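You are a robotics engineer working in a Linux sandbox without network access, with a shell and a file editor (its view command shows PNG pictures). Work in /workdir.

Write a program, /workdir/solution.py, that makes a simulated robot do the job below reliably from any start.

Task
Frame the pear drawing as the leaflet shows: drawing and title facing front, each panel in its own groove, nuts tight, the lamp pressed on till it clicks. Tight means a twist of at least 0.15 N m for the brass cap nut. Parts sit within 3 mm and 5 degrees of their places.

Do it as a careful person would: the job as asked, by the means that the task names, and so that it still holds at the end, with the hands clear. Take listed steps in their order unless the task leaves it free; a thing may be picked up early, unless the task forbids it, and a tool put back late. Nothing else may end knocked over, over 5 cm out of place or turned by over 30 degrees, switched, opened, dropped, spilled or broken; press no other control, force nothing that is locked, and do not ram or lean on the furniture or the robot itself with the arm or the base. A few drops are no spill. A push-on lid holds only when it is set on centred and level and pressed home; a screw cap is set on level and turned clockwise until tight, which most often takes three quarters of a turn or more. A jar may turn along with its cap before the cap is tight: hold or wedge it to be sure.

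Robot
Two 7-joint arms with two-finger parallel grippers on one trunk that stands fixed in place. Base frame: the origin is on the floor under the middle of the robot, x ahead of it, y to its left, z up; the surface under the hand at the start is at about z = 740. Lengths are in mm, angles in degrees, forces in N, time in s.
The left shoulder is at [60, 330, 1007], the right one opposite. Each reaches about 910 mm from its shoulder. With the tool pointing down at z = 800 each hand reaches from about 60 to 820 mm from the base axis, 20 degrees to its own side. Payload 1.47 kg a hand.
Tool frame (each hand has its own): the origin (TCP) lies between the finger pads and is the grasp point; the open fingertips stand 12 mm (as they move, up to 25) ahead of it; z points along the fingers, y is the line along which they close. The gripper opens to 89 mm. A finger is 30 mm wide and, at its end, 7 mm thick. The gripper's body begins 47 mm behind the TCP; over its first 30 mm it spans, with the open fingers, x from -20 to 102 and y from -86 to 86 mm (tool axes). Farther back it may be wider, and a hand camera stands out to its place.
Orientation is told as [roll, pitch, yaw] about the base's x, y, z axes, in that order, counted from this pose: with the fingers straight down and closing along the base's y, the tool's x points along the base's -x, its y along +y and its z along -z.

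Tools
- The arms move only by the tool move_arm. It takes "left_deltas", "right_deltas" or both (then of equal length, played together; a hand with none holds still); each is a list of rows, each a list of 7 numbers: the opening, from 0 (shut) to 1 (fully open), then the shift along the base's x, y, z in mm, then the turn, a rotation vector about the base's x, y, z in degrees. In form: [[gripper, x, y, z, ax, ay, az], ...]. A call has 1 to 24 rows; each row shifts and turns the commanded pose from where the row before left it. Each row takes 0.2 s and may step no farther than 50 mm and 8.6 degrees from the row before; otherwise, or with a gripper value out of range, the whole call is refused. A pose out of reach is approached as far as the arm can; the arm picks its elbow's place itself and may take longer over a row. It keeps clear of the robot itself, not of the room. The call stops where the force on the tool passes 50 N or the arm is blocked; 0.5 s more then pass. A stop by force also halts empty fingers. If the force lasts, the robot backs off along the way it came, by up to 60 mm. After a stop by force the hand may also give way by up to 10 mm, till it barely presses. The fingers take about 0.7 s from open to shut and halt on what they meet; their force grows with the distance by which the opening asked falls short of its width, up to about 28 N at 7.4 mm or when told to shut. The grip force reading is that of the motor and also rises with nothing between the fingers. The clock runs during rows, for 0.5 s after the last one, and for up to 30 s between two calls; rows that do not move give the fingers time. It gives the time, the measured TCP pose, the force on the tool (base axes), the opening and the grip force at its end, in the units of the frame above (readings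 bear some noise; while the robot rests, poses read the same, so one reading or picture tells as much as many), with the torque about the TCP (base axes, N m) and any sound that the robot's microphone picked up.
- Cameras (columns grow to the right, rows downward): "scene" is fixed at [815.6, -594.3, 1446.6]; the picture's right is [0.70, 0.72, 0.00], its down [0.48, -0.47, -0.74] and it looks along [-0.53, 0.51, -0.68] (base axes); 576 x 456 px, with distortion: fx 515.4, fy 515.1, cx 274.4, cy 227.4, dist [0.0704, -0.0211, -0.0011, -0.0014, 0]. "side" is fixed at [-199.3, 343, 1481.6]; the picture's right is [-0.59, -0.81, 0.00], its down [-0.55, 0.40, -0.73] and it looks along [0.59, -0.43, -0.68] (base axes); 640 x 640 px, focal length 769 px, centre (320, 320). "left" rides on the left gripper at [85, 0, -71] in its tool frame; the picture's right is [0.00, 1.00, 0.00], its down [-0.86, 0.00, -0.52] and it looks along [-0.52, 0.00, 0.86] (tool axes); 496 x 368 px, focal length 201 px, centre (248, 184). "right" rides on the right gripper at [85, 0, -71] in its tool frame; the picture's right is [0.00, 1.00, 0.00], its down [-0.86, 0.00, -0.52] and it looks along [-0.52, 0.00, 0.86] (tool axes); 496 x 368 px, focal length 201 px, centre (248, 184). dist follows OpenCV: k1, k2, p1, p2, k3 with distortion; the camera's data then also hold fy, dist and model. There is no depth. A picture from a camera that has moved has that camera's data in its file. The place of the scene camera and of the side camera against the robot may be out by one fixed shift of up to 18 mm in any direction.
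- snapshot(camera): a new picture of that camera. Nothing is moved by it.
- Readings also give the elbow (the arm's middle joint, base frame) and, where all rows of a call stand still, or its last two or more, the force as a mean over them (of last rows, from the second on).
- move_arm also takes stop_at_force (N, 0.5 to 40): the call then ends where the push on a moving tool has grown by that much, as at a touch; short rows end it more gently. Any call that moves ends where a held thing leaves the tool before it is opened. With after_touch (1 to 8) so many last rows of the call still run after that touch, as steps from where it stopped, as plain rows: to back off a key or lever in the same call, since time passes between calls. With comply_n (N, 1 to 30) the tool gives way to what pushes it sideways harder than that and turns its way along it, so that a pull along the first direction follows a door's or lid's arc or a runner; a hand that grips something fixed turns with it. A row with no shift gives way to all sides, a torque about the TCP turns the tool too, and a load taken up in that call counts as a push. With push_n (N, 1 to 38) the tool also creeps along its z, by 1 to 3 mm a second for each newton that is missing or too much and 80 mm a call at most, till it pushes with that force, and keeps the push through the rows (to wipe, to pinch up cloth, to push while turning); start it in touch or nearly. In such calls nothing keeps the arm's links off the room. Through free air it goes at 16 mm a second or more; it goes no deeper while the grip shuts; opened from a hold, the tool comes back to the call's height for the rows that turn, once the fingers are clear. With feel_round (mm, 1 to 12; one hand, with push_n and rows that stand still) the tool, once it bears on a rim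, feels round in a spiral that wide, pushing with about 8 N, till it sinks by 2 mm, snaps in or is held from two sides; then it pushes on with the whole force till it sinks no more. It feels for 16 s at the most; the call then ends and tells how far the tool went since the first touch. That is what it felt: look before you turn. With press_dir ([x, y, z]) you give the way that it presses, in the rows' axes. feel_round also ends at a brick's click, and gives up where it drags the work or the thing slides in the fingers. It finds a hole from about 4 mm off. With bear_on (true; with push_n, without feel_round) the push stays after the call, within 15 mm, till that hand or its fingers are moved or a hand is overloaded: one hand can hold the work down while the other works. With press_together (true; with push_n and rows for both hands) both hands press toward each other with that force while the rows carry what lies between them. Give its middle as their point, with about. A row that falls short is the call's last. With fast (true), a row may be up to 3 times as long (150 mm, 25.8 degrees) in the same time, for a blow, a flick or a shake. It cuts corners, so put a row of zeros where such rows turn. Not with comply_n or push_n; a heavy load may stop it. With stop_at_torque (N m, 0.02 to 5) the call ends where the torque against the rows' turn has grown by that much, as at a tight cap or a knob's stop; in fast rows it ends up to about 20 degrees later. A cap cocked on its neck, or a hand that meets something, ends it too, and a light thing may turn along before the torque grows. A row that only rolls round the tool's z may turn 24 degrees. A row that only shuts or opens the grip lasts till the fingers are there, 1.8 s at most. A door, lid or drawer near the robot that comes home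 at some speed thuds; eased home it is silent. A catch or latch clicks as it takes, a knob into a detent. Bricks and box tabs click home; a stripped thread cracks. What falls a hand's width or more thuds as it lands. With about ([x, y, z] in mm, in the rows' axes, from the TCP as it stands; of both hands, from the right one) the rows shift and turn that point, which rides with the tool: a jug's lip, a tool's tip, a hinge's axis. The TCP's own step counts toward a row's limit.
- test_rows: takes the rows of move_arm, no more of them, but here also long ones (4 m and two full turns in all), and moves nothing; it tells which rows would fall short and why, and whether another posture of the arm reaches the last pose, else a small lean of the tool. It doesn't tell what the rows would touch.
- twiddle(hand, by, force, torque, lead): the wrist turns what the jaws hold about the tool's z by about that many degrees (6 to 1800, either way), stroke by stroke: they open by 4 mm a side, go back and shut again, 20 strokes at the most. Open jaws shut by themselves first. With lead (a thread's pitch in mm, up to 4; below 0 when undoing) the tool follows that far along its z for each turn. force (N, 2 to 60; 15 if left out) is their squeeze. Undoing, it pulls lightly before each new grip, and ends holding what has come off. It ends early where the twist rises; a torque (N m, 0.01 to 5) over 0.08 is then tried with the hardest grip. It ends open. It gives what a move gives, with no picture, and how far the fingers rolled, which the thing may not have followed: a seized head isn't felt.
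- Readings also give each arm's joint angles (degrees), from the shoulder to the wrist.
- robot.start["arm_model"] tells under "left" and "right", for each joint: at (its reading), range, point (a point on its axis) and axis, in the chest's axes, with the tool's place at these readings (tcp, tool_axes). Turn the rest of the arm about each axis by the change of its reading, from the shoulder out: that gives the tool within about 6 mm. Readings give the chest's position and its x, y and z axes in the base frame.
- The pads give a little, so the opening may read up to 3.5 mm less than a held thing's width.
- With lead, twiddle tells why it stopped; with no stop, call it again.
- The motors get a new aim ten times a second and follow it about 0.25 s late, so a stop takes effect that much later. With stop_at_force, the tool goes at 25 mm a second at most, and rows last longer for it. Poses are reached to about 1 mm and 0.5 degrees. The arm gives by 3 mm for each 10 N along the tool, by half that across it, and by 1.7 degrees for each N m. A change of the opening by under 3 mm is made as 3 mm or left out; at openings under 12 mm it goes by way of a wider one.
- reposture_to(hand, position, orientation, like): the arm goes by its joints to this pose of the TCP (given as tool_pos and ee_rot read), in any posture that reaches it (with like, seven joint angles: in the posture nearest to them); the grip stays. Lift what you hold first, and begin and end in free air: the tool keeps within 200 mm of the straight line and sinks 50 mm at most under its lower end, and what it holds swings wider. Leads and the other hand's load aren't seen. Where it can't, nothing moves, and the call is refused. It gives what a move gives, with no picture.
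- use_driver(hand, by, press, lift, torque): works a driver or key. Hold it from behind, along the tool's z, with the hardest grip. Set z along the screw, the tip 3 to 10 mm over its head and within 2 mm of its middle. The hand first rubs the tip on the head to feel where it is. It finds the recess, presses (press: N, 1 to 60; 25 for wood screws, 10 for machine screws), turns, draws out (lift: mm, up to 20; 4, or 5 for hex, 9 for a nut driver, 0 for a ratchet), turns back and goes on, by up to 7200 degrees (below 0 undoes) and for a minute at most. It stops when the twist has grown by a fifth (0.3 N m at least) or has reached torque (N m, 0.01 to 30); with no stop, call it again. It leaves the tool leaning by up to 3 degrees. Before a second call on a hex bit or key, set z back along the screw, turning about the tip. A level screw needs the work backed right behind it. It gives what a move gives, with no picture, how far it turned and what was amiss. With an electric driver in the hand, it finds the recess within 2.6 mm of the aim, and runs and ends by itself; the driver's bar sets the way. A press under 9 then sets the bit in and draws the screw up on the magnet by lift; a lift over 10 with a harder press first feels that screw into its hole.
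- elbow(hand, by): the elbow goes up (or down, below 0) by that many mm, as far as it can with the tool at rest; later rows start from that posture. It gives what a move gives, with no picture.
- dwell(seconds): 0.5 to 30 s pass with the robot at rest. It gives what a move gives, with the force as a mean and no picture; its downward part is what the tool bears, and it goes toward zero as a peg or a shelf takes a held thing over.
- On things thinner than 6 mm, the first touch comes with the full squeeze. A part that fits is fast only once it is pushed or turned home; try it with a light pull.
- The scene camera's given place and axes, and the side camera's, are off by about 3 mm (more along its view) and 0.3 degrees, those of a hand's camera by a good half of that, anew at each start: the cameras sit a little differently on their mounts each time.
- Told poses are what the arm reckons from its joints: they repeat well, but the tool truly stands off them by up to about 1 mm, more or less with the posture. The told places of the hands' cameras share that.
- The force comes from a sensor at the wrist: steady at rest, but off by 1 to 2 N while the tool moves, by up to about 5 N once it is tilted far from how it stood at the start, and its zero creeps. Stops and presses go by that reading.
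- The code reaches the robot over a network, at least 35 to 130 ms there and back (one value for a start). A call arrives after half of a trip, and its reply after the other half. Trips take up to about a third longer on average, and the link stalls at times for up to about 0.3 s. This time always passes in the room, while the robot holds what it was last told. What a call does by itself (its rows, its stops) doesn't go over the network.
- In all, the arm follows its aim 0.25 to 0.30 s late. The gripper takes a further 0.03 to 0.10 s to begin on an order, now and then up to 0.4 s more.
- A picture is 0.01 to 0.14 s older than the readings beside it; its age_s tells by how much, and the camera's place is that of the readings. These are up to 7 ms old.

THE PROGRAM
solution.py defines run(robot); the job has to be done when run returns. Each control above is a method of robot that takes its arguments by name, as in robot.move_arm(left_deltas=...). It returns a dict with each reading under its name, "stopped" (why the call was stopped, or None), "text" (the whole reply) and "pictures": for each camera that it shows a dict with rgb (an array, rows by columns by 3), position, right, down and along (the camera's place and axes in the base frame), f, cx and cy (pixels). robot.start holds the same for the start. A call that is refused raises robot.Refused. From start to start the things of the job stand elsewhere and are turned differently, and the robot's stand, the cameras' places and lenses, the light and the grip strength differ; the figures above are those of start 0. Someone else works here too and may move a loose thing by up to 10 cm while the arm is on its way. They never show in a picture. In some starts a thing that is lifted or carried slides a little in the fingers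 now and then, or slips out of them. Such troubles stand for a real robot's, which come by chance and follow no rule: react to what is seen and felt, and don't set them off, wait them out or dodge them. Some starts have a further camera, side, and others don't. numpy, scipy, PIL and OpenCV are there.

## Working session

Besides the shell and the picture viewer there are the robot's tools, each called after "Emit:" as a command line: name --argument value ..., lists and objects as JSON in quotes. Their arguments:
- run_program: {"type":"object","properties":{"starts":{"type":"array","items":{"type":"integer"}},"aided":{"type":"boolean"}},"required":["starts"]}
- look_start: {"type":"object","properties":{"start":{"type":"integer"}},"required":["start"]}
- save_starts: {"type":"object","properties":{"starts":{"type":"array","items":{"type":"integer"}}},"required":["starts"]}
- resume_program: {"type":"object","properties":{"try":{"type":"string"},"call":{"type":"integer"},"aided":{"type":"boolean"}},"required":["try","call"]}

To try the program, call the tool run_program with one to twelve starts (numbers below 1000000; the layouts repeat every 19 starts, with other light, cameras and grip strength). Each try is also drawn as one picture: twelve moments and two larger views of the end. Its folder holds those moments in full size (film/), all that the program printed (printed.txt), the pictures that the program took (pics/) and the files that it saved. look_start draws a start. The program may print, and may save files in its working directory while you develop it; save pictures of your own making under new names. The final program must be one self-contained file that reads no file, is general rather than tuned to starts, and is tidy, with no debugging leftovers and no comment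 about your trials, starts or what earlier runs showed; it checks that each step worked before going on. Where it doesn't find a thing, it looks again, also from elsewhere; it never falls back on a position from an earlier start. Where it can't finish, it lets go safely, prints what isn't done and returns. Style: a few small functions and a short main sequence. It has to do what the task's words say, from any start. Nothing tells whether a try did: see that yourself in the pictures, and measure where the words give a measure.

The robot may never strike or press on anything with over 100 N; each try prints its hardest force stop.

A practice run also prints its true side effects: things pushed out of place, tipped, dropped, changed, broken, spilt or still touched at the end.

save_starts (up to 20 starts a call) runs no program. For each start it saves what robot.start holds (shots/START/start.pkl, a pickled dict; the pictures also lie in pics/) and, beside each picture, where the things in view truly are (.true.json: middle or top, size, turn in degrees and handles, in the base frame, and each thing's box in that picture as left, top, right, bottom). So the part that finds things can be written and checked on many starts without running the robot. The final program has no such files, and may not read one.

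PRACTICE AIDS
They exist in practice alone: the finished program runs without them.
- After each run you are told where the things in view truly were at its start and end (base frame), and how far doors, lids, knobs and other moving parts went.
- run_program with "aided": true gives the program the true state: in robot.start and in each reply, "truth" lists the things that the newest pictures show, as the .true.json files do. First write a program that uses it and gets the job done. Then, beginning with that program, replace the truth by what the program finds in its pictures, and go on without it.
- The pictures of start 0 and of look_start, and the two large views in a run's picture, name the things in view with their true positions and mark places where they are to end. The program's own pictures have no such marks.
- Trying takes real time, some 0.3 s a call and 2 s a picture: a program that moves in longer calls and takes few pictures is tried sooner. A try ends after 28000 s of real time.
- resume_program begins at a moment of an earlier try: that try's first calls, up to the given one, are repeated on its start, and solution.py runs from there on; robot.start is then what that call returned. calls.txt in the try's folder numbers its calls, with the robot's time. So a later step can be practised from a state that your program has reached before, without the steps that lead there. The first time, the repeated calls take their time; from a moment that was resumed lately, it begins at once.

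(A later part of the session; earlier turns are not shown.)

```bash
cd /workdir && cat src/d_arm.py src/e_hand.py src/f_scene.py
```

```text
# ---------------------------------------------------------------- arms

MAST = box((-160, 0), 150, (0, 2000))  # the robot's own, between the arms


def tool_pose(reply, side):
    turn = Rotation.from_euler("xyz", reply[side + "_ee_rot"], degrees=True).as_matrix()
    return pose(reply[side + "_tool_pos"], turn @ np.diag([-1.0, 1, -1]))


class Arm:
    """One arm's kinematics; works on whole batches of postures (n x 7)."""

    def __init__(self, start, side):
        model = start["arm_model"][side]
        chest = pose(start["chest position"], np.transpose(start["chest axes"]))
        self.at, self.range = np.array(model["at"]), np.array(model["range"])
        self.points, self.axes = apply(chest, model["point"]), unit(np.array(model["axis"]) @ chest[:3, :3].T)
        self.cross = np.cross(np.eye(3), self.axes[:, None])
        self.tool = chest @ pose(model["tcp"], Rotation.from_matrix(np.transpose(model["tool_axes"])).as_matrix())
        self.shoulder = self.points[1]
        self.column = pose(self.shoulder) @ box(110, 110, (-300, 70))
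        self.outward = np.sign(self.shoulder[1])
        mirror, ahead = np.diag([1, -self.outward, 1, 1]), -self.outward * self.axes[4]
        elbow, forearm, wrist = [aimed(self.points[5], z, self.axes[j]) @ mirror
                                 for z, j in ((ahead, 3), (ahead, 5), (self.tool[:3, 2], 5))]
        upper_arm = aimed(self.shoulder, self.points[3] - self.shoulder, self.axes[3])
        self.bones = np.array([upper_arm @ box(110, 140, (-45, 345)), elbow @ box((-42, 122), (-105, 50), (-388, -230)),
                               elbow @ box(80, 80, (-230, -120)), forearm @ box(70, (-100, -30), (-150, 35)),
                               wrist @ box(78, (-95, 48), 78), wrist @ box(span(-76, 76), 76, (-45, 100))])

    def links(self, q):
        """How each link has moved since the start."""
        a = np.radians(q - self.at)[..., None, None]
        links = np.tile(np.eye(4), (len(q), 7, 1, 1))
        links[..., :3, :3] += np.sin(a) * self.cross + (1 - np.cos(a)) * (self.cross @ self.cross)
        links[..., :3, 3] = self.points - (links[..., :3, :3] @ self.points[..., None])[..., 0]
        for j in range(1, 7):
            links[:, j] = links[:, j - 1] @ links[:, j]
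        return links

    def tools(self, q):
        return self.links(q)[:, 6] @ self.tool

    def boxes(self, q):
        """The arm's boxes, from the upper arm out."""
        return self.links(q)[:, [2, 3, 3, 4, 5, 5]] @ self.bones

    def slack(self, q):
        """How far the joints are from their ends, and the elbow from stretched."""
        return np.minimum(np.minimum(q - self.range[:, 0], self.range[:, 1] - q).min(-1), (q[..., 3] - 20) / 2)

    def solve(self, targets, q, rounds=4, swing=None):
        """The postures nearest to q that put the tool at the targets, and by how much they miss.

        With swing, the upper arm's roll is drawn toward that angle as well."""
        q = np.array(np.broadcast_to(q, (len(targets), 7)), float)
        for left in range(rounds, -1, -1):
            links = self.links(q)
            T = links[:, 6] @ self.tool
            shift, turn = gap(T, targets)
            error = np.c_[shift, 300 * np.radians(turn)]
            if not left:
                return q, norm(error)
            axes = (links[..., :3, :3] @ self.axes[..., None])[..., 0]
            points = (links[..., :3, :3] @ self.points[..., None])[..., 0] + links[..., :3, 3]
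            J = np.concatenate([np.cross(axes, T[:, None, :3, 3] - points), 300 * axes], 2)
            drift = np.zeros_like(q)
            if swing is not None and left > 3:
                drift[:, 2] = np.radians(np.clip(swing - q[:, 2], -25, 25))
            error = error * np.minimum(1, 150 / (norm(error)[:, None] + 1e-9)) - (drift[:, None] @ J)[:, 0]
            step = J @ np.linalg.solve(J.transpose(0, 2, 1) @ J + 100 * np.eye(6), error[..., None])
            q += np.degrees(step[..., 0] + drift)

    def postures(self, targets, swing=0):
        """Elbow-up postures for the targets, and by how much they miss."""
        q = np.tile([0, 0, 0, 110, 0, 70, 0.0], (len(targets), 1))
        ahead = self.tools(q[:1])[0, :2, 3] - self.shoulder[:2]
        wrist = (targets[:, :3, 3] - 200 * targets[:, :3, 2] - self.shoulder)[:, :2]
        q[:, 0] = np.degrees(np.angle((wrist @ (1, 1j)) / (ahead @ (1, 1j)))) * self.axes[0, 2]
        R = self.tools(q)[:, :3, :3].transpose(0, 2, 1) @ targets[:, :3, :3]
        roll = np.degrees(np.arctan2(R[:, 1, 0] - R[:, 0, 1], R[:, 0, 0] + R[:, 1, 1]))
        q[:, 6] = roll * np.sign(self.axes[6] @ self.tool[:3, 2])
        q, miss = self.solve(targets, q, 16, swing)
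        q[:, ::2] = (q[:, ::2] + 180) % 360 - 180
        return q, miss

    def track(self, paths, q):
        """The postures in which the controller follows each path (n x m poses) from q, and the worst miss."""
        postures, misses = [], []
        for targets in np.swapaxes(paths, 0, 1):
            q, miss = self.solve(targets, q)
            postures.append(q)
            misses.append(miss)
        return np.stack(postures, 1), np.max(misses, 0)


# ---------------------------------------------------------------- hands

ROOM = 25  # the distance that a travelling hand likes to keep
STEADY = 0.35  # a smaller turn only adds to the error


class Hand:
    """One arm with its gripper and camera, and what it holds."""

    def __init__(self, robot, side, scene):
        self.robot, self.side, self.scene = robot, side, scene
        self.arm, self.other = Arm(robot.start, side), None
        self.mount, self.opening, self.backdrop = pose(), FULL_OPENING, None
        self.load = self.hold = self.span = None  # the thing in the fingers, its pose in the tool's frame, its width
        self.read(robot.start)

    def read(self, reply):
        self.pose, self.width = tool_pose(reply, self.side), reply[self.side + "_grip_width"]
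        self.q, self.force = np.array(reply[self.side + "_joint angles"]), np.array(reply[self.side + "_contact_force"])
        if self.load:
            self.load.pose = self.pose @ self.hold

    def call(self, control, **arguments):
        reply = getattr(self.robot, control)(**arguments)
        self.read(reply)
        self.backdrop = None
        self.scene.clicked |= "snap" in str(reply.get("heard"))
        if self.load and self.width < 1:
            name, self.load.pose, self.load = self.load.name, None, None
            raise Trouble(f"the {name} slipped out of the fingers")
        return reply

    def move(self, poses, step=30, **options):
        """Goes through the poses on straight lines; only a touch that was asked for may stop it."""
        rows = []
        for A, B in zip([self.pose] + list(poses), poses):
            shift, turn = gap(A, B)
            turn *= norm(turn) > (STEADY if len(poses) == 1 else 0.01)
            n = int(max(norm(shift) / step, norm(turn) / 8.5)) + 1
            rows += [[self.opening / FULL_OPENING] + np.r_[shift / n, turn / n].round(3).tolist()] * n
        for k in range(0, len(rows), 24):
            reply = self.call("move_arm", **{self.side + "_deltas": rows[k:k + 24]}, **options)
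            if reply["stopped"] and "row's line" in reply["stopped"]:
                break
            if reply["stopped"] or any("out of reach" in key for key in reply):
                raise Trouble(f"the {self.side} hand didn't get through: {reply['stopped'] or 'out of reach'}")
        return reply

    def carry(self, poses, **options):
        """As move, with poses of the thing in the fingers."""
        if norm(gap(self.load.pose, poses[-1])[1]) < STEADY:
            poses = [pose(T[:3, 3], self.load.pose[:3, :3]) for T in poses]
        return self.move(poses @ inv(self.hold), **options)

    def grip(self, opening):
        self.opening = float(np.clip(opening, 0, FULL_OPENING))
        self.call("move_arm", **{self.side + "_deltas": [[self.opening / FULL_OPENING] + [0] * 6]})

    def snap(self):
        picture = self.robot.snapshot(camera=self.side)["pictures"][self.side]
        return View(picture, self, np.vstack([grown(self.pose @ gripper_boxes(self.width), 1.5), self.other.body()]))

    def carried(self):
        """The boxes that move with the tool, in its frame."""
        return np.vstack([hand_boxes(self.width)] + ([self.hold @ self.load.shape.boxes] if self.load else []))

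    def body(self):
        return np.vstack([self.pose @ hand_boxes(self.width), self.arm.boxes(self.q[None])[0], [self.arm.column]])

    def swept(self, path):
        """The room that hand and arm take on a path from here."""
        q = self.arm.track(np.array([path]), self.q)[0][0]
        return np.vstack([*np.array(path)[:, None] @ self.carried(), *self.arm.boxes(q)])

    def obstacles(self, *but):
        return np.vstack([self.scene.boxes(self.load, *but), [self.arm.column, self.other.arm.column, MAST]])

    def clearance(self, q, carried, obstacles, joints=True):
        """For each posture, how free it is of the obstacles (mm) and of the joints' ends (4 for a degree)."""
        flat = q.reshape(-1, 7)
        sets = np.concatenate([self.arm.tools(flat)[:, None] @ carried, self.arm.boxes(flat)[:, 1:]], 1)
        slack = 4 * self.arm.slack(flat) if joints else ROOM
        return np.minimum(separation(sets, obstacles, ROOM), slack).reshape(q.shape[:-1])

    def postures(self, paths, carried, obstacles):
        """For each path (n x m poses): the best posture to begin it in, and the least clearance on the way."""
        best, starts = np.full(len(paths), -99.0), np.zeros((len(paths), 7))
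        for swing in (0, 40, -40):
            k = np.flatnonzero(best < 3)
            if len(k):
                q, miss = self.arm.track(paths[k], self.arm.postures(paths[k, 0], swing)[0])
                free = np.where(miss < 1, self.clearance(q, carried, obstacles).min(1), -99)
                better = free > best[k]
                best[k[better]], starts[k[better]] = free[better], q[better, 0]
        return starts, best

    def route(self, goal, q_goal, obstacles):
        """Postures to pass on straight joint lines to the goal, or None."""
        ends, carried = np.array([self.pose, goal]), self.carried()
        q_ends = np.array([self.arm.solve(ends[:1], self.q)[0][0], q_goal])
        free_ends = self.clearance(q_ends, carried, obstacles)
        inward = unit((self.arm.shoulder - ends[:, :3, 3]) * (1, 1, 0))
        top = ends[:, 2, 3].max()
        lifts = [(0, 0), (50, 50)] + [top + up - ends[:, 2, 3] for up in (0, 50, 100, 160, 230, 300)]
        vias = [pose(lift[k] * Z + back * inward[k]) @ ends[k] for lift in lifts for back in (0, 110) for k in (0, 1)]
        vias = self.arm.solve(np.array(vias), np.tile(q_ends, (len(vias) // 2, 1)), 8)[0].reshape(-1, 2, 7)
        at = np.r_[np.linspace(0, 1, 10), np.linspace(1, 2, 24), np.linspace(2, 3, 10)]
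        blend, random = np.maximum(0, 1 - np.abs(at[:, None] - range(4))), np.random.default_rng(0)
        for tries_left in range(14, -1, -1):
            routes = np.array([[q_ends[0], *pair, q_ends[1]] for pair in vias])
            q = blend @ routes
            free, tips = self.clearance(q, carried, obstacles), self.arm.tools(q.reshape(-1, 7))[:, :3, 3]
            ramp = (free_ends + 0.25 * norm(tips[:, None] - ends[:, :3, 3])).min(1).reshape(free.shape)
            lack = np.maximum(0, np.minimum(ROOM, ramp) - free)
            k = np.argmin(norm(np.diff(routes, axis=1)).sum(1) + 10 * lack.max(1) + lack.sum(1))
            if lack[k].max() < 6 or not tries_left and free[k].min() > min(6, *free_ends) - 2:
                return routes[k]
            vias = vias[k] + random.normal(size=(24, 2, 7)) * np.linspace(0, 16, 24)[:, None, None]
        return None

    def travel(self, goal, q_goal, then=()):
        """Goes to the goal clear of everything, in a posture like q_goal, from which it can go on through then."""
        onward = self.arm.track(np.array([[goal, *then]]), q_goal)[0][0]
        if not self.other.load and self.clearance(onward, self.carried(), self.other.body(), False).min() < ROOM:
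            self.other.park()
        if not self.go(goal, onward, then) and (self.other.load or not self.other.park() or not self.go(goal, onward, then)):
            raise NoWay(f"the {self.side} hand finds no way")

    def go(self, goal, onward, then=()):
        """Follows a route to the goal, if there is one: by rows where they keep the arm clear, else by its joints."""
        obstacles = np.vstack([self.obstacles(), grown(self.other.body(), 10)])
        route = self.route(goal, onward[0], obstacles)
        if route is None:
            return False
        path = self.rows(route)
        q, miss = self.arm.track(np.array([[*path, *then]]), route[0])
        wanted = min(15, self.clearance(np.r_[route, onward], NO_BOXES, obstacles).min()) - 3
        if miss[0] > 2 or self.clearance(q[0], NO_BOXES, obstacles).min() < wanted:
            for T, q in zip(self.arm.tools(route[1:]), route[1:]):
                if np.abs(q - self.q).max() > 3:
                    turn = Rotation.from_matrix(T[:3, :3] @ np.diag([-1.0, 1, -1])).as_euler("xyz", degrees=True)
                    self.call("reposture_to", hand=self.side, position=T[:3, 3].tolist(), orientation=turn.tolist(), like=q.tolist())
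            path = [goal]
        self.move(path)
        return True

    def rows(self, route):
        """The tool's poses along a route, a row apart."""
        fine = np.vstack([np.linspace(a, b, 60) for a, b in zip(route, route[1:])])
        tools = self.arm.tools(fine)
        shift, turn = gap(tools[:-1], tools[1:])
        clock = np.r_[0, np.cumsum(np.max([norm(shift) / 28, norm(turn) / 8, np.abs(np.diff(fine, axis=0)).max(1) / 9], 0))]
        ticks = np.linspace(0, clock[-1], int(clock[-1]) + 2)[1:]
        return self.arm.tools(np.transpose([np.interp(ticks, clock, joint) for joint in fine.T]))

    def park(self):
        """Goes out of the other hand's way; tells whether it moved."""
        outward = self.arm.outward
        rests = np.array([aimed(self.arm.shoulder + (x, y * outward, 150), -Z, -outward * X) for x, y in ((250, 110), (130, 220))])
        q, free = self.postures(rests[:, None], self.carried(), np.vstack([self.obstacles(), self.other.body()]))
        k = free.argmax()
        return norm(gap(self.pose, rests[k])[0]) > 20 and self.go(rests[k], q[k:k + 1])


def look(hands, target, eyes, costs, avoid=NO_BOXES):
    """A picture of the target from one of the eyes, each of which has its cost; None where no hand gets there."""
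    cameras = [aimed(eye, target - eye, (np.cos(a), np.sin(a), 0.01)) @ pose(turn=(-8, 0, 0))
               for eye in eyes for a in np.radians(np.arange(0, 360, 30))]
    tools, costs = cameras @ inv(CAMERA), np.repeat(costs, 12)
    tools, costs = tools[tools[:, 2, 2] < 0.1], costs[tools[:, 2, 2] < 0.1]
    options = []
    for hand in hands:
        q, free = hand.postures(tools[:, None], hand.carried(), np.vstack([hand.obstacles(), grown(avoid, 15)]))
        cost = costs + norm(q - hand.q) + 2 * np.abs(q[:, 2]) + 8 * (ROOM - free)
        options += [(cost[k], hand, tools[k], q[k]) for k in np.flatnonzero(free > 12)]
    for _, hand, goal, q in sorted(options, key=lambda option: option[0])[:3]:
        try:
            hand.travel(goal, q)
            return hand.snap()
        except NoWay:
            continue
    return None


# ---------------------------------------------------------------- finding things

def find_board(views):
    """The board's rough pose: where a rectangle of the mat's size is greenest."""
    best = (0.35, None)
    grid = np.moveaxis(np.mgrid[-450:451:5, -700:701:5, 0:1], 0, -1)[:, :, 0]
    for yaw in range(-20, 21, 2):
        centre = pose((500, 0, 746), yaw * Z)
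        points = apply(centre, grid)
        green = np.max([view.inside(view.project(points)) * view.sample(view.tints[..., GREEN], points) for view in views], 0)
        score = cv2.blur(green, (161, 61))
        k = np.unravel_index(score.argmax(), score.shape)
        if score[k] > best[0]:
            best = score[k], centre @ pose(grid[k] - MAT.middle * (1, 1, 0))
    return best[1]


def calibrate(board, views):
    """The board's exact pose; how the cameras sit on the hands is found along with it."""
    whole = Shape([*PLINTH.blocks, *MAT.blocks, *HOLDERS.blocks[1:]], spacing=4)
    return fit([(whole, board, (10, 10, 0.05, 0.01, 0.01, 2), board)], views, NO_BOXES, (6, 4, 3, 2, 1.5), mounts=True)[0]


def find_leaflet(board, evidence):
    """The leaflet's pose on the table."""
    sheet = apply(LEAFLET.blocks[0], np.mgrid[0:1, -0.95:1:0.19, -0.95:1:0.19].reshape(3, -1).T)
    beside = apply(LEAFLET.blocks[0], [(0, y, z) for y in (-1.08, 1.08) for z in np.arange(-0.9, 0.3, 0.1)]
                   + [(0, y, -1.1) for y in np.arange(-0.9, 1, 0.1)])
    best, middle = None, board @ pose((280, 0, -6))
    for step in (40, 13, 4):
        poses = np.array([middle @ pose((step * x, step * y, 0), step / 4 * yaw * Z)
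                          for x in range(-3, 4) for y in range(-7, 8) for yaw in range(-3, 4)])
        votes = [evidence(apply(poses, points), PAPER).mean(1) for points in (sheet, beside)]
        middle = poses[np.argmax(votes[0] - 0.5 * votes[1])]
    return fit_one(LEAFLET, middle, (5, 5, 0.1, 0.01, 0.01, 2), evidence.views)


def rack_order(views, slots, names):
    """Which of the named panels stands in which slot: each but the pane has a colour of its own."""
    looks = []
    for k, T in enumerate(slots):
        border = apply(T, [(0, y, 139) for y in range(-90, 91, 10)])
        others = np.vstack([NO_BOXES] + [S @ PANEL.boxes for S in slots[:k] + slots[k + 1:]])
        facing = [view for view in views if abs(unit(view.eye - border[9]) @ T[:3, 0]) > 0.2]
        seen = np.vstack([np.zeros(6)] + [view.sample(view.tints, border[view.shows(border, others)]) for view in facing]).mean(0)
        looks.append(dict(zip(PANELS, (seen[BROWN], seen[PAPER], seen[BLUE], 0))))
    return max(itertools.permutations(names), key=lambda order: sum(look[name] for look, name in zip(looks, order)))


class Scene:
    """What is known of the things on the table."""

    def __init__(self):
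        self.board, self.rack, self.known, self.clicked = None, {}, False, False
        self.plinth, self.holders = Thing("plinth", PLINTH), Thing("holders", HOLDERS)
        self.leaflet = Thing("leaflet", LEAFLET)
        self.parts = [Thing(name, shape) for name, shape in PARTS]

    def loose(self):
        return [part for part in self.parts if not part.seat and part.pose is not None]

    def fixed(self):
        return [self.plinth, self.holders] + [part for part in self.parts if part.seat]

    def empty(self):
        """The seats that are still to be filled, in the leaflet's order."""
        return [seat for seat in SEATS if all(part.seat is not seat for part in self.parts)]

    def others(self, *but):
        """The boxes of all things but these."""
        return boxes_of(thing for thing in self.fixed() + self.loose() + [self.leaflet] if thing not in but)

    def boxes(self, *but):
        """All that an arm has to keep clear of; before a survey that is all the space low over the table."""
        unknown = NO_BOXES if self.known else [box((170, 1200), 2000, (700, 1020))]
        if self.board is None:
            return np.array(unknown)
        return np.vstack([unknown, self.board @ np.vstack([[TABLE], MAT.boxes, WALLS]), self.others(*but)])

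    def floor(self, points):
        """The height of the table, the mat or a holder's bottom under each point."""
        level = apply(inv(self.board), points) * (1, 1, 0)
        return self.board[2, 3] - 6 * ~within(level - Z, MAT.boxes) + 4 * within(level + Z, HOLDERS.boxes)

    def find(self, views):
        """Finds the leaflet and the parts that aren't in their seats; those that don't show are left without a pose."""
        self.plinth.pose = self.holders.pose = self.board = calibrate(self.board, views)
        for thing in self.loose() + [self.leaflet]:
            thing.pose = None
        self.find_panels(views)
        self.leaflet.pose = find_leaflet(self.board, Evidence(views, self.fixed() + self.loose()))
        evidence, floor = Evidence(views, self.fixed() + self.loose() + [self.leaflet]), self.board[2, 3] - 6
        wanted = [part for part in self.parts if part.pose is None and part.name not in PANELS]
        for part in [part for part in wanted if part.name in HOMES]:
            merit, T = best_fit(part.shape, [self.board @ HOMES[part.name]], evidence, floor, self.others(self.holders), (2, 1.5))
            if merit > 0.3:
                part.pose = self.board @ HOMES[part.name]
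                evidence.explain(part)
        rooms = np.mgrid[-230:330:6, -560:560:6, 0:130:6], np.mgrid[-50:30:6, -130:130:6, 132:280:6]
        grid = apply(self.board, np.hstack([room.reshape(3, -1) for room in rooms]).T)
        for colour in (WALNUT, BRASS):
            points = grid[evidence(grid, colour) > 0.3]
            while shapes := {part.shape: part for part in wanted if part.pose is None and part.shape.colours[0] == colour}:
                options = [(*hunt(shape, evidence, points, floor, self.others()), part) for shape, part in shapes.items()]
                merit, T, part = max(options, key=lambda option: option[0] + option[2].shape.size.max() / 600)
                if merit < 0.75:
                    break
                part.pose = self.settled(part.shape, T, views)
                evidence.explain(part)
        self.known = True

    def find_panels(self, views):
        """Finds the panels in the rack."""
        wanted = {part.name: part for part in self.parts if part.name in PANELS and not part.seat}
        slots = [self.board @ pose((x, 285, 4)) for x in RACK_SLOTS]
        if len(wanted) == len(slots):
            self.rack = dict(zip(rack_order(views, slots, PANELS), slots))
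        jobs = [(part.shape, self.rack[name], (1, 2, 0.3, 0.1, 2, 0.5), self.rack[name]) for name, part in wanted.items()]
        for part, T in zip(wanted.values(), fit(jobs, views, self.others(), (4, 3, 2, 1.5)) if jobs else ()):
            part.pose = T

    def settled(self, shape, T, views):
        """The pose put right, where the thing lies flat on the mat or the table."""
        side = CUBE_TURNS[(T @ CUBE_TURNS)[:, 2, 2].argmax()]
        middle, blockers = apply(T, shape.middle), self.others()
        flat = aimed(middle, Z, (T @ side)[:3, 1]) @ inv(side) @ pose(-shape.middle)
        corners = apply(flat, shape.corners)
        drops = corners[:, 2].min() - self.floor(corners)
        flat = fit_one(shape, raised(flat, -drops.min()), (3, 3, 1e-3, 1e-3, 1e-3, 3), views, blockers, (3, 2, 1.5))
        needed = (0.92 if np.ptp(drops) else 0.75) * support(shape, T, views, blockers)
        return flat if abs(drops.min()) < 8 and support(shape, flat, views, blockers) > needed else T


def survey(hands):
    """Looks at the whole board from all round and finds what lies there."""
    scene, views = hands[0].scene, []
    if scene.board is None:
        for hand in hands:
            hand.move([raised(hand.pose, max(0, 1080 - hand.pose[2, 3]))])
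        for ahead, hand in itertools.product((500, 650), hands):
            if scene.board is None:
                side = hand.arm.outward * Y
                views.append(look([hand], (ahead, 0, 746) + 130 * side, [(420, 0, 1270) + 260 * side], [0]))
                scene.board = find_board(list(filter(None, views))) if len(views) > 1 else None
        if scene.board is None:
            raise Trouble("the parts board is not in sight")
    for x, y in ((-200, 330), (-200, -30), (-200, -470), (-30, -250), (130, -470), (130, -130), (130, 130), (0, 420)):
        x, y = (x, y) + scene.known * RANDOM.uniform(-50, 50, 2)
        eyes = apply(scene.board, [(x - back, y, 410 + up) for back in (0, 50, 100, 150) for up in (0, 40)])
        views.append(look(hands, apply(scene.board, (0.4 * x, 0.75 * y - 10, 0)), eyes, 40 * np.arange(len(eyes))))
    scene.find(list(filter(None, views)))
```

```bash
cd /workdir && cat src/a_geom.py
```

```text
"""Frames the pear drawing: plinth, rail, posts, four panels, top rail, nuts, lamp arm, lamp, title.

Each part is found in the hand cameras' pictures by its known shape, gripped where the hand is free
both at its start and at its place, measured again in the fingers, and then felt into its seat.
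Lengths are in mm, angles in degrees; poses are 4 x 4 matrices in the base frame.
"""
import copy
import functools
import itertools
from dataclasses import dataclass

import cv2
import numpy as np
from scipy.spatial.transform import Rotation


class Trouble(Exception):
    """A step did not go as it should."""


class NoWay(Trouble):
    """A hand has no free way to where it should go."""


# ---------------------------------------------------------------- poses

X, Y, Z = np.eye(3)
inv = np.linalg.inv
RANDOM = np.random.default_rng(0)


def pose(p=(0, 0, 0), turn=(0, 0, 0)):
    """The pose at p, turned by a rotation vector or matrix."""
    T = np.eye(4)
    turn = np.asarray(turn, float)
    T[:3, :3] = turn if turn.ndim == 2 else cv2.Rodrigues(np.radians(turn))[0]
    T[:3, 3] = p
    return T


def aimed(p, z, y):
    """The pose at p with this z axis, and its y axis as near to y as it can be."""
    z = unit(np.asarray(z, float))
    x = unit(np.cross(y, z))
    return pose(p, np.c_[x, np.cross(z, x), z])


def raised(T, by):
    return pose(by * Z) @ T


def apply(T, points):
    points = np.asarray(points, float) @ np.swapaxes(T[..., :3, :3], -1, -2)
    return points + (T[:3, 3] if T.ndim == 2 else T[..., None, :3, 3])


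def gap(A, B):
    """Shift and turn, in the base's axes, that lead from A to B."""
    turn = Rotation.from_matrix(B[..., :3, :3] @ np.swapaxes(A[..., :3, :3], -1, -2))
    return B[..., :3, 3] - A[..., :3, 3], turn.as_rotvec(degrees=True)


def norm(v):
    return np.linalg.norm(v, axis=-1)


def unit(v):
    return v / (norm(v)[..., None] + 1e-9)


def angle(a, b):
    return np.degrees(np.arccos(np.clip((unit(a) * unit(b)).sum(-1), -1, 1)))


# ---------------------------------------------------------------- boxes, as matrices that map the cube [-1, 1]^3

CUBE = np.array(list(itertools.product((-1, 1), repeat=3)), float)
SIDE_PAIRS = np.array(list(itertools.combinations(range(6), 2))).T
NO_BOXES = np.zeros((0, 4, 4))


def span(middle, width):
    return middle - width / 2, middle + width / 2


def box(x, y, z):
    """Each argument is a span, or a width about zero."""
    lo, hi = np.array([span(0, a) if np.isscalar(a) else a for a in (x, y, z)], float).T
    return pose((lo + hi) / 2, np.diag(np.abs(hi - lo) / 2))


def grown(boxes, by):
    boxes = np.array(boxes)
    boxes[..., :3, :3] *= 1 + by / np.linalg.norm(boxes[..., :3, :3], axis=-2, keepdims=True)
    return boxes


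def bounds(boxes, margin):
    spread = np.abs(boxes[..., :3, :3]).sum(-1) + margin
    return boxes[..., :3, 3] - spread, boxes[..., :3, 3] + spread


def separation(sets, boxes, reach=40.0):
    """For each set of boxes (n x m), its distance from the other boxes: below 0 inside, at most reach."""
    (low, high), (begin, end) = bounds(sets, reach), bounds(boxes, 0)
    near = np.flatnonzero(((begin < high.max((0, 1), initial=-1e9)) & (end > low.min((0, 1), initial=1e9))).all(-1))
    n, m, k = np.nonzero(np.all([(begin[near, j] < high[..., j, None]) & (end[near, j] > low[..., j, None]) for j in range(3)], 0))
    a, b = sets[n, m, :3], boxes[near[k], :3]
    sides = np.concatenate([a[..., :3], b[..., :3]], 2)
    axes = unit(np.cross(sides[..., SIDE_PAIRS[0]], sides[..., SIDE_PAIRS[1]], axis=1).transpose(0, 2, 1) + 1e-3)
    gaps = np.abs(axes @ (a - b)[..., 3:])[..., 0] - np.abs(axes @ sides).sum(2)
    least = np.full(len(sets), reach)
    np.minimum.at(least, n, gaps.max(1, initial=-1e9))
    return least


def in_boxes(points, boxes):
    """The points in the coordinates of each box (boxes x 3 x points)."""
    return (inv(boxes) @ np.c_[points, np.ones(len(points))].T)[:, :3]


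def within(points, boxes):
    return (np.abs(in_boxes(points, boxes)) < 1).all(1).any(0)


def first_hit(eye, points, boxes):
    """The share of the way from eye to each point at which a box is met (inf where none is)."""
    local = in_boxes(np.vstack([points, eye]), boxes).astype(np.float32)
    start, ray = local[..., -1:], local[..., :-1] - local[..., -1:]
    ray[ray == 0] = 1e-9
    middle, half = -start / ray, np.abs(1 / ray)
    enter, leave = (middle - half).max(1), (middle + half).min(1)
    return np.where((enter < leave) & (leave > 0), enter, np.inf).min(0, initial=np.inf)


def hidden(points, eye, boxes):
    return first_hit(eye, points, boxes) < 1


def box_edges(b):
    pairs = [(p, q) for p, q in itertools.combinations(CUBE, 2) if np.count_nonzero(p - q) == 1]
    return list(apply(b, pairs))


def rim(x, y, z):
    """The four edges of a level rectangle."""
    return [edge for edge in box_edges(box(x, y, (z - 1, z))) if edge[:, 2].min() > z - 0.5]


def circle(x, y, z, radius, sides=16):
    a = np.linspace(0, 2 * np.pi, sides, endpoint=False)
    return np.c_[x + radius * np.cos(a), y + radius * np.sin(a), np.full(sides, z)]


def loop(points):
    return list(np.stack([points, np.roll(points, 1, 0)], 1))


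def turned(x, y, profile):
    """Points on an upright turned body; the profile lists (radius, z)."""
    return np.vstack([circle(x, y, z, radius, 24) for radius, z in profile])


def dotted(lines, spacing):
    """Points spaced along the lines, and the lines' directions there."""
    lines = np.reshape(lines, (-1, 2, 3))
    along = lines[:, 1] - lines[:, 0]
    counts = np.maximum(1, norm(along) // spacing).astype(int)
    k = np.repeat(np.arange(len(lines)), counts)
    share = (np.arange(len(k)) - np.repeat(np.cumsum(counts) - counts, counts) + 1) / (counts[k] + 1)
    return lines[k, 0] + share[:, None] * along[k], unit(along[k])


class Shape:
    """Boxes, further lines drawn on them, and round bodies; a colour for each box and body."""

    def __init__(self, boxes, lines=(), rounds=(), colours=0, spacing=3.0, clear=False):
        self.rounds, self.spacing, self.clear = rounds, spacing, clear
        self.blocks = np.reshape(boxes, (-1, 4, 4))
        self.boxes = np.array(list(boxes) + [box(*zip(r.min(0), r.max(0))) for r in rounds])
        self.corners = np.vstack([apply(b, CUBE) for b in self.boxes])
        self.middle = self.boxes[0, :3, 3]
        self.dots = dotted([edge for b in boxes for edge in box_edges(b)] + list(lines), spacing)
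        self.colours = np.broadcast_to(colours, len(self.boxes))
        self.size = np.ptp(self.corners, axis=0)
        cores = [b @ np.diag([*np.maximum(0.3, 1 - 3 / norm(b[:3, :3].T)), 1]) for b in self.boxes]
        spots = [dotted(box_edges(b) if k == 0 else apply(b, [CUBE[:4], CUBE[:3:-1]]).swapaxes(0, 1), self.size.max() / 9)[0]
                 for k, b in enumerate(cores)]
        spots[0] = np.vstack([spots[0], apply(cores[0], CUBE)])
        self.beyond = apply(grown(self.boxes[0], 6), np.vstack([CUBE, dotted(box_edges(pose()), 0.6)[0]]))
        self.spots, self.spot_colours = np.vstack(spots), np.repeat(self.colours, [len(s) for s in spots])

    def outline(self, eye):
        """Points on the edges that show from eye, and the edges' directions."""
        lines = []
        for points in self.rounds:
            seen = apply(inv(aimed(eye, points.mean(0) - eye, (0.3, 0.5, 0.7))), points)
            hull = cv2.convexHull((1000 * seen[:, :2] / seen[:, 2:]).astype(np.float32), returnPoints=False)
            lines += loop(points[hull[:, 0]])
        points, along = map(np.vstack, zip(self.dots, dotted(lines, self.spacing)))
        seen = ~hidden(points, eye, grown(self.blocks, -0.15))
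        return points[seen], along[seen]


class Thing:
    """A shape with a name, a pose (None while it isn't known) and the seat that it has been put in."""

    def __init__(self, name, shape, at=None):
        self.name, self.shape, self.pose, self.seat = name, shape, at, None

    @property
    def boxes(self):
        return self.pose @ self.shape.boxes

    @property
    def middle(self):
        return apply(self.pose, self.shape.middle)


def boxes_of(things):
    return np.vstack([NO_BOXES] + [thing.boxes for thing in things if thing.pose is not None])
```

```bash
cd /workdir && cat src/c_vision.py
```

```text
# ---------------------------------------------------------------- fitting shapes to pictures

def ramp(value, low, high):
    return np.clip((value - low) / (high - low), 0, 1)


def tints(image):
    """How much each pixel looks like each of the colours; the gripper's body tells what is white."""
    logs = np.log(image + 8)
    logs = logs - logs[..., 1:2]
    red, _, blue = np.moveaxis(logs - np.median(logs[-12:-2, 180:320], (0, 1)), -1, 0)
    dark = np.log(178 / (image[..., 1] + 8))
    walnut = ramp(red + 0.6 * blue + 0.15 * dark, 0.06, 0.14) * ramp(red, 0.06, 0.14)
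    brass = ramp(-blue - 1.2 * np.maximum(0, red - 0.1), 0.36, 0.5) * ramp(red, -0.2, -0.1)
    glint = 0.7 * ramp(image[..., :2].min(-1), 235, 248)
    paper = ramp(np.hypot(red, blue), 0.16, 0.1) * ramp(dark, 0.5, 0.3)
    brown = ramp(red, 0.12, 0.18) * ramp(blue, -0.15, -0.25)
    return np.dstack([walnut, np.maximum(brass, glint), paper, ramp(blue, 0.04, 0.1), brown, ramp(red, -0.15, -0.3)]).astype(np.float32)


def slopes(image, line, tangent):
    """How steeply the colour changes along lines of pixels."""
    colour = sum(cv2.remap(image, (line + k * tangent).astype(np.float32), None, cv2.INTER_LINEAR,
                           borderMode=cv2.BORDER_REPLICATE) for k in (-1.2, 0, 1.2)) / 3
    return norm(colour[:, 2:] - colour[:, :-2]) / np.sqrt(colour[:, 1:-1].mean(2) / 100 + 0.1)


class View:
    """A picture of a hand's camera. Its pose is the told one, put right by the hand's mount.

    Its backdrop is an earlier picture from the same place: the edges in that one are not a panel's."""

    def __init__(self, picture, hand, robot_boxes):
        axes = np.c_[picture["right"], picture["down"], picture["along"]]
        self.told = pose(picture["position"], Rotation.from_matrix(axes).as_matrix())
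        self.hand, self.robot_boxes, self.backdrop = hand, robot_boxes, hand.backdrop
        self.f, self.centre = picture["f"], np.array([picture["cx"], picture["cy"]]) - 0.5
        self.image = cv2.GaussianBlur(picture["rgb"].astype(np.float32), (0, 0), 0.6)
        self.tints = tints(self.image)
        self.hue = 100 + 300 * np.log((self.image[..., :1] + 20) / (self.image[..., 1:2] + 20)) * np.float32([1, -1, 0])
        self.size = np.array(self.image.shape[1::-1])

    @property
    def pose(self):
        return self.told @ self.hand.mount

    @property
    def eye(self):
        return self.pose[:3, 3]

    def project(self, points):
        T = self.pose
        p = (points - T[:3, 3]) @ T[:3, :3]
        return self.centre + self.f * p[..., :2] / np.maximum(p[..., 2:], 1e-3)

    def inside(self, pixels):
        return ((pixels > 3) & (pixels < self.size - 4)).all(-1)

    def shows(self, points, blockers=NO_BOXES):
        return self.inside(self.project(points)) & ~hidden(points, self.eye, np.vstack([self.robot_boxes, blockers]))

    def sample(self, image, points):
        """The image's values at these points."""
        column, row = np.moveaxis(np.clip(self.project(points) + 0.5, 0, self.size - 1).astype(int), -1, 0)
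        return image[row, column]

    def depth(self, boxes):
        """For each pixel, how far ahead the nearest box lies (inf where there is none)."""
        pixels = np.stack(np.meshgrid(np.arange(0.5, self.size[0], 2), np.arange(0.5, self.size[1], 2)), -1).reshape(-1, 2)
        ahead = apply(self.pose, np.c_[(pixels - self.centre) / self.f * 100, np.full(len(pixels), 100)])
        coarse = 100 * first_hit(self.eye, ahead, boxes).reshape(self.size[::-1] // 2)
        return coarse.repeat(2, 0).repeat(2, 1)

    def edges(self, shape, T, blockers=NO_BOXES):
        """The shape's edge points that show here (base frame), their pixels, and the edges' normals.

        Edges that run close inside the silhouette are left out: the picture can't tell them from it."""
        points, along = shape.outline(apply(inv(T), self.eye))
        points, along = apply(T, points), along @ T[:3, :3].T
        ok = self.shows(points, blockers)
        points, along = points[ok], along[ok]
        rays = points - self.eye
        aside = unit(np.cross(rays, along)) * norm(rays)[:, None] / self.f
        beside = points + np.reshape([0.2, -0.2, 2.2, -2.2], (4, 1, 1)) * aside
        covered = first_hit(self.eye, beside.reshape(-1, 3), T @ shape.blocks).reshape(2, 2, -1) < np.inf
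        ok = covered[1].all(0) | ~covered[0].all(0)
        pixels = self.project(points[ok])
        tangent = unit(self.project(points[ok] + along[ok]) - pixels)
        return points[ok], pixels, tangent[:, ::-1] * (1, -1)

    def slopes(self, line, tangent, shape):
        """The slopes that may be this shape's; a clear thing mostly changes the hue of what is behind it."""
        if self.backdrop and shape in (PANEL, PANE):
            return np.maximum(0, slopes(self.image, line, tangent) - 1.1 * slopes(self.backdrop.image, line, tangent))
        return slopes(self.hue if shape.clear else self.image, line, tangent)

    def steps(self, pixels, normals, reach, shape):
        """How far along each normal the picture's nearest edge lies, and a weight for its contrast."""
        if not len(pixels):
            return np.zeros(0), np.zeros(0)
        at = np.arange(-reach - 1.5, reach + 1.6, 0.5)
        slope = self.slopes(pixels[:, None] + at[:, None] * normals[:, None], normals[:, None, ::-1] * (1, -1), shape)
        before, here, after, at = slope[:, :-2], slope[:, 1:-1], slope[:, 2:], at[2:-2]
        peak = (here >= before) & (here >= after)
        best = np.arange(len(here)), np.argmax(peak * np.sqrt(here) * np.exp(-(at / reach) ** 2), 1)
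        a, b, c = before[best], here[best], after[best]
        offset = at[best[1]] + np.clip(0.25 * (a - c) / np.minimum(a - 2 * b + c, -1e-6), -0.5, 0.5)
        return offset, peak[best] * np.clip((b - 3) / 10, 0, 1)

    def pull(self, points, normals):
        """How the pixels move along the normals as the points move (per mm, base axes)."""
        R = self.pose[:3, :3]
        p = (points - self.eye) @ R
        return self.f / p[:, 2:] * np.c_[normals, -(normals * p[:, :2]).sum(1) / p[:, 2]] @ R.T


def twist_rows(points, pull, frame):
    """The pulls per mm of shift and per degree of turn, in the axes of frame and about its origin."""
    R = frame[:3, :3]
    return np.c_[pull @ R, np.radians(np.cross(points - frame[:3, 3], pull) @ R)]


def robust_step(rows, offsets, weights, reach, sigma, so_far):
    """The least-squares step that closes the offsets, outliers faded, with a prior of sigma on the total."""
    step, stiffness = np.zeros(rows.shape[1]), np.asarray(sigma, float) ** -2.0
    for spread in (0.8, 0.5, 0.35, 0.25, 0.25):
        w = weights / (1 + ((offsets - rows @ step) / (spread * reach)) ** 2) ** 2 / (0.6 * reach) ** 2
        step = np.linalg.solve(rows.T @ (rows * w[:, None]) + np.diag(stiffness),
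                               rows.T @ (w * offsets) - stiffness * so_far)
    return step


def fit(jobs, views, blockers=NO_BOXES, reaches=(5, 3, 2, 1.5, 1.5), slack=0.1, mounts=False):
    """The poses at which the shapes' edges lie on those of the pictures.

    A job is (shape, pose, sigma, frame): sigma tells how far the shape may shift and turn in that frame.
    Each camera may stand off by slack; with mounts, how the cameras sit on the hands is found as well."""
    hands = list(dict.fromkeys(view.hand for view in views)) if mounts else []
    sigma = np.concatenate([job[2] for job in jobs] + [[1.5] * 3 + [0.2] * 3] * len(hands) + [[slack] * 3] * len(views))
    total, poses = np.zeros(len(sigma)), [job[1] for job in jobs]
    for reach in reaches:
        for k, hand in enumerate(hands, len(jobs)):
            hand.mount = pose(*total[6 * k:6 * k + 6].reshape(2, 3))
        found = []
        for (j, (shape, _, _, frame)), (k, view) in itertools.product(enumerate(jobs), enumerate(views)):
            own = slice(len(sigma) - 3 * k - 3, len(sigma) - 3 * k)
            others = [T @ job[0].boxes for i, (job, T) in enumerate(zip(jobs, poses)) if i != j]
            before = grown(np.vstack([blockers] + others), -0.3)
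            points, pixels, normals = view.edges(shape, pose(total[own]) @ poses[j], before)
            pull, rows = view.pull(points, normals), np.zeros((len(points), len(sigma)))
            rows[:, 6 * j:6 * j + 6], rows[:, own] = twist_rows(points, pull, frame), pull
            if mounts:
                mount = 6 * (len(jobs) + hands.index(view.hand))
                rows[:, mount:mount + 6] = -twist_rows(points, pull, view.pose)
            found.append((rows, *view.steps(pixels, normals, reach, shape)))
        total += robust_step(*map(np.concatenate, zip(*found)), reach, sigma, total)
        poses = [frame @ pose(*total[6 * j:6 * j + 6].reshape(2, 3)) @ inv(frame) @ T
                 for j, (_, T, _, frame) in enumerate(jobs)]
    return poses


def fit_one(shape, T, sigma, views, blockers=NO_BOXES, reaches=(5, 3, 2, 1.5)):
    """As fit, for one shape that may shift and turn in the base's axes."""
    return fit([(shape, T, sigma, pose(apply(T, shape.middle)))], views, blockers, reaches)[0]


def edge_hits(shape, T, views, blockers):
    """For each of the shape's visible edge points, how well it lies on an edge of the pictures (0 to 1)."""
    steps = [view.steps(*view.edges(shape, T, blockers)[1:], 1.5, shape) for view in views]
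    return np.concatenate([weight * np.exp(-(offset / 0.9) ** 2) for offset, weight in steps])


def support(shape, T, views, blockers=NO_BOXES):
    """The share of the shape's visible edge points that lie on an edge of the pictures."""
    hits = edge_hits(shape, T, views, blockers)
    return hits.sum() / (len(hits) + 10)


# ---------------------------------------------------------------- finding shapes by their colours

CUBE_TURNS = np.array([pose(turn=R) for R in Rotation.create_group("O").as_matrix()])


class Evidence:
    """What the pictures say of a point: near 1 where all show the colour there, below 0 where they don't."""

    def __init__(self, views, known):
        self.views = views
        self.depths = [view.depth(view.robot_boxes) for view in views]
        self.maps = []
        sheets = boxes_of(thing for thing in known if thing.shape is LEAFLET)
        for view in views:
            glint = view.tints[..., PAPER] * (view.depth(sheets) == np.inf)
            doubt = np.maximum(glint, ramp(view.image[..., 1], 70, 45))[..., None]
            votes = (view.tints - 1.5 * (1 - view.tints) * (1 - doubt))[..., :4].copy()
            self.maps.append(cv2.GaussianBlur(cv2.dilate(cv2.medianBlur(votes, 3), None), (0, 0), 1))
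        for thing in known:
            self.explain(thing)

    def explain(self, thing):
        """From now on the thing hides what is behind it, and its own colour counts for little."""
        for view, depth, votes in zip(self.views, self.depths, self.maps):
            for b, colour in zip(grown(thing.boxes, 2), thing.shape.colours):
                own = view.depth([b])
                np.minimum(depth, own + 3, out=depth)
                np.minimum(votes[..., colour], 0.1, out=votes[..., colour], where=own < np.inf)

    def __call__(self, points, colours):
        total, count = 0, 0.7
        for view, depth, votes in zip(self.views, self.depths, self.maps):
            T = view.pose.astype(np.float32)
            p = (points.astype(np.float32) - T[:3, 3]) @ T[:3, :3]
            scale = view.f / np.maximum(p[..., 2], 1)
            column, row = [np.clip(p[..., k] * scale + view.centre[k] + 0.5, 0, view.size[k] - 1).astype(int) for k in (0, 1)]
            shows = (column % (view.size[0] - 1) > 0) & (row % (view.size[1] - 1) > 0) & (p[..., 2] < depth[row, column])
            total, count = total + shows * votes[row, column, colours], count + shows
        return total / np.maximum(count, 3.5)

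    def score(self, shape, poses):
        """How well the shape's colours show within it, and not beyond."""
        votes = self(apply(poses, np.vstack([shape.spots, shape.beyond])), np.r_[shape.spot_colours, [shape.colours[0]] * len(shape.beyond)])
        return votes[..., :len(shape.spots)].mean(-1) - 0.3 * np.maximum(votes[..., len(shape.spots):], -0.5).mean(-1)


def grooviness(T, views, blockers):
    """Above 0 where a post's +y face shows grooves, below 0 where it shows none, 0 where it isn't seen."""
    marks = np.array([[(x + dx, 11, z) for dx in (-3.75, 0, 3.75)] for x in GROOVES for z in range(25, 170, 10)])
    total, weight = 0, 0.3
    for view in views:
        points = apply(T, marks[:, 1] + (0, 0.5, 0))
        rays = view.eye - points
        sharp = unit(rays) @ T[:3, 1] * view.f / norm(rays) * view.shows(points, blockers)
        share = ramp(sharp, 0.3, 0.6) / len(points)
        shade = np.log(8 + cv2.remap(view.image[..., 0], view.project(apply(T, marks)).astype(np.float32), None, cv2.INTER_LINEAR))
        total, weight = total + share @ (shade @ (0.5, -1, 0.5)), weight + share.sum()
    return np.clip((total - 0.03 * (weight - 0.3)) / weight, -0.05, 0.05) * 20


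def climb(score, poses, shift, turn, random):
    """The poses, made better by ever smaller random steps; the worse ones of each place are dropped on the way."""
    scores = score(poses)
    for size in np.geomspace(1, 0.15, 28):
        order = np.argsort(-scores)
        cells = (poses[order, :3, 3] // 50) @ (1, 100, 10000)
        crowd = np.tril(cells[:, None] == cells, -1).sum(1)
        keep = order[np.argsort(0.04 * crowd - scores[order])[:int(40 + 400 * size ** 3)]]
        poses, scores = poses[keep], scores[keep]
        steps = random.normal(size=((2 if size > 0.5 else 8) * len(keep), 6))
        steps *= size * (random.random(steps.shape) < 0.4)
        moves = np.tile(np.eye(4), (len(steps), 1, 1))
        moves[:, :3, 3], moves[:, :3, :3] = shift * steps[:, :3], Rotation.from_rotvec(turn * steps[:, 3:], degrees=True).as_matrix()
        tries = poses @ moves.reshape(-1, *poses.shape)
        tries, tried = np.vstack([poses[None], tries]), np.vstack([scores, score(tries)])
        best = tried.argmax(0), np.arange(len(poses))
        poses, scores = tries[best], tried[best]
    return poses[np.argsort(-scores)]


def distinct(poses, apart, most):
    """The first few of the poses that lie apart from each other."""
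    kept = []
    for T in poses:
        if len(kept) < most and all(norm(T[:3, 3] - K[:3, 3]) > apart for K in kept):
            kept.append(T)
    return np.array(kept)


def likeliness(shape, poses, evidence, floor):
    """The evidence for each pose, with a liking for upright ones and none for those sunk into the table."""
    sunk = np.maximum(0, floor - apply(poses, shape.corners)[..., 2].min(-1))
    return evidence.score(shape, poses) - 0.03 * sunk + 0.12 * ramp(poses[..., 2, 2], 0.8, 0.95)


def best_fit(shape, poses, evidence, floor, blockers, reaches):
    """The best of the fits that begin at these poses, and its merit: about 1 for a true one."""
    found = []
    for T in poses:
        T = fit_one(shape, T, [4] * 3 + [1e-3 if shape is NUT else 6] * 3, evidence.views, blockers, reaches)
        merit = 0.5 * likeliness(shape, T, evidence, floor) + support(shape, T, evidence.views, blockers)
        found.append((merit + (0.1 * grooviness(T, evidence.views, blockers) if shape is POST else 0), T))
    return max(found, key=lambda option: option[0])


def hunt(shape, evidence, points, floor, blockers):
    """The shape's best pose among the points of its colour, after its merit."""
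    random, lengthwise = np.random.default_rng(0), np.eye(3)[shape.size.argmax()]
    votes = evidence(points, shape.colours[0]) * ~within(points, blockers)
    points, weights = points[votes > 0.3], votes[votes > 0.3] ** 2
    if len(points) < 2:
        return 0, None
    first, second = points[random.choice(len(points), (2, 40000), p=weights / weights.sum())]
    near = np.abs(norm(second - first) / shape.size.max() - 0.6) < 0.35
    seeds, back = np.array([pose(p) for p in first[:300]]), pose(-shape.middle)
    if shape is not NUT and near.any():
        turns = CUBE_TURNS[np.abs(CUBE_TURNS[:, 2, :3] @ lengthwise) > 0.5]
        seeds = np.array([aimed((a + b) / 2, b - a, Z + 0.01) for a, b in zip(first[near][:1000], second[near])])
        seeds = (seeds[:, None] @ turns[random.integers(8, size=(len(seeds), 3))]).reshape(-1, 4, 4)
    rough = climb(lambda poses: likeliness(shape, poses @ back, evidence, floor), seeds,
                  shape.size.max() / 14 + 2, 18 * (shape is not NUT), random)
    merit, T = best_fit(shape, distinct(rough, 12, 7) @ back, evidence, floor, blockers, (5, 3, 1.5))
    rolls = np.array([inv(back) @ pose(turn=flip * np.roll(lengthwise, 1)) @ pose(turn=roll * lengthwise) @ back
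                      for roll in range(0, 360, 30) for flip in (0, 180)])
    for _ in range(2 * (shape is not NUT)):
        before, (merit, T) = merit, best_fit(shape, T @ rolls, evidence, floor, blockers, (4, 2, 1.5))
        if merit > max(1, before - 0.02) and merit < before + 0.1:
            break
    merit, T = best_fit(shape, [T], evidence, floor, blockers, (2, 1.5))
    return merit * ~within(apply(T, [shape.middle]), blockers)[0], T
```

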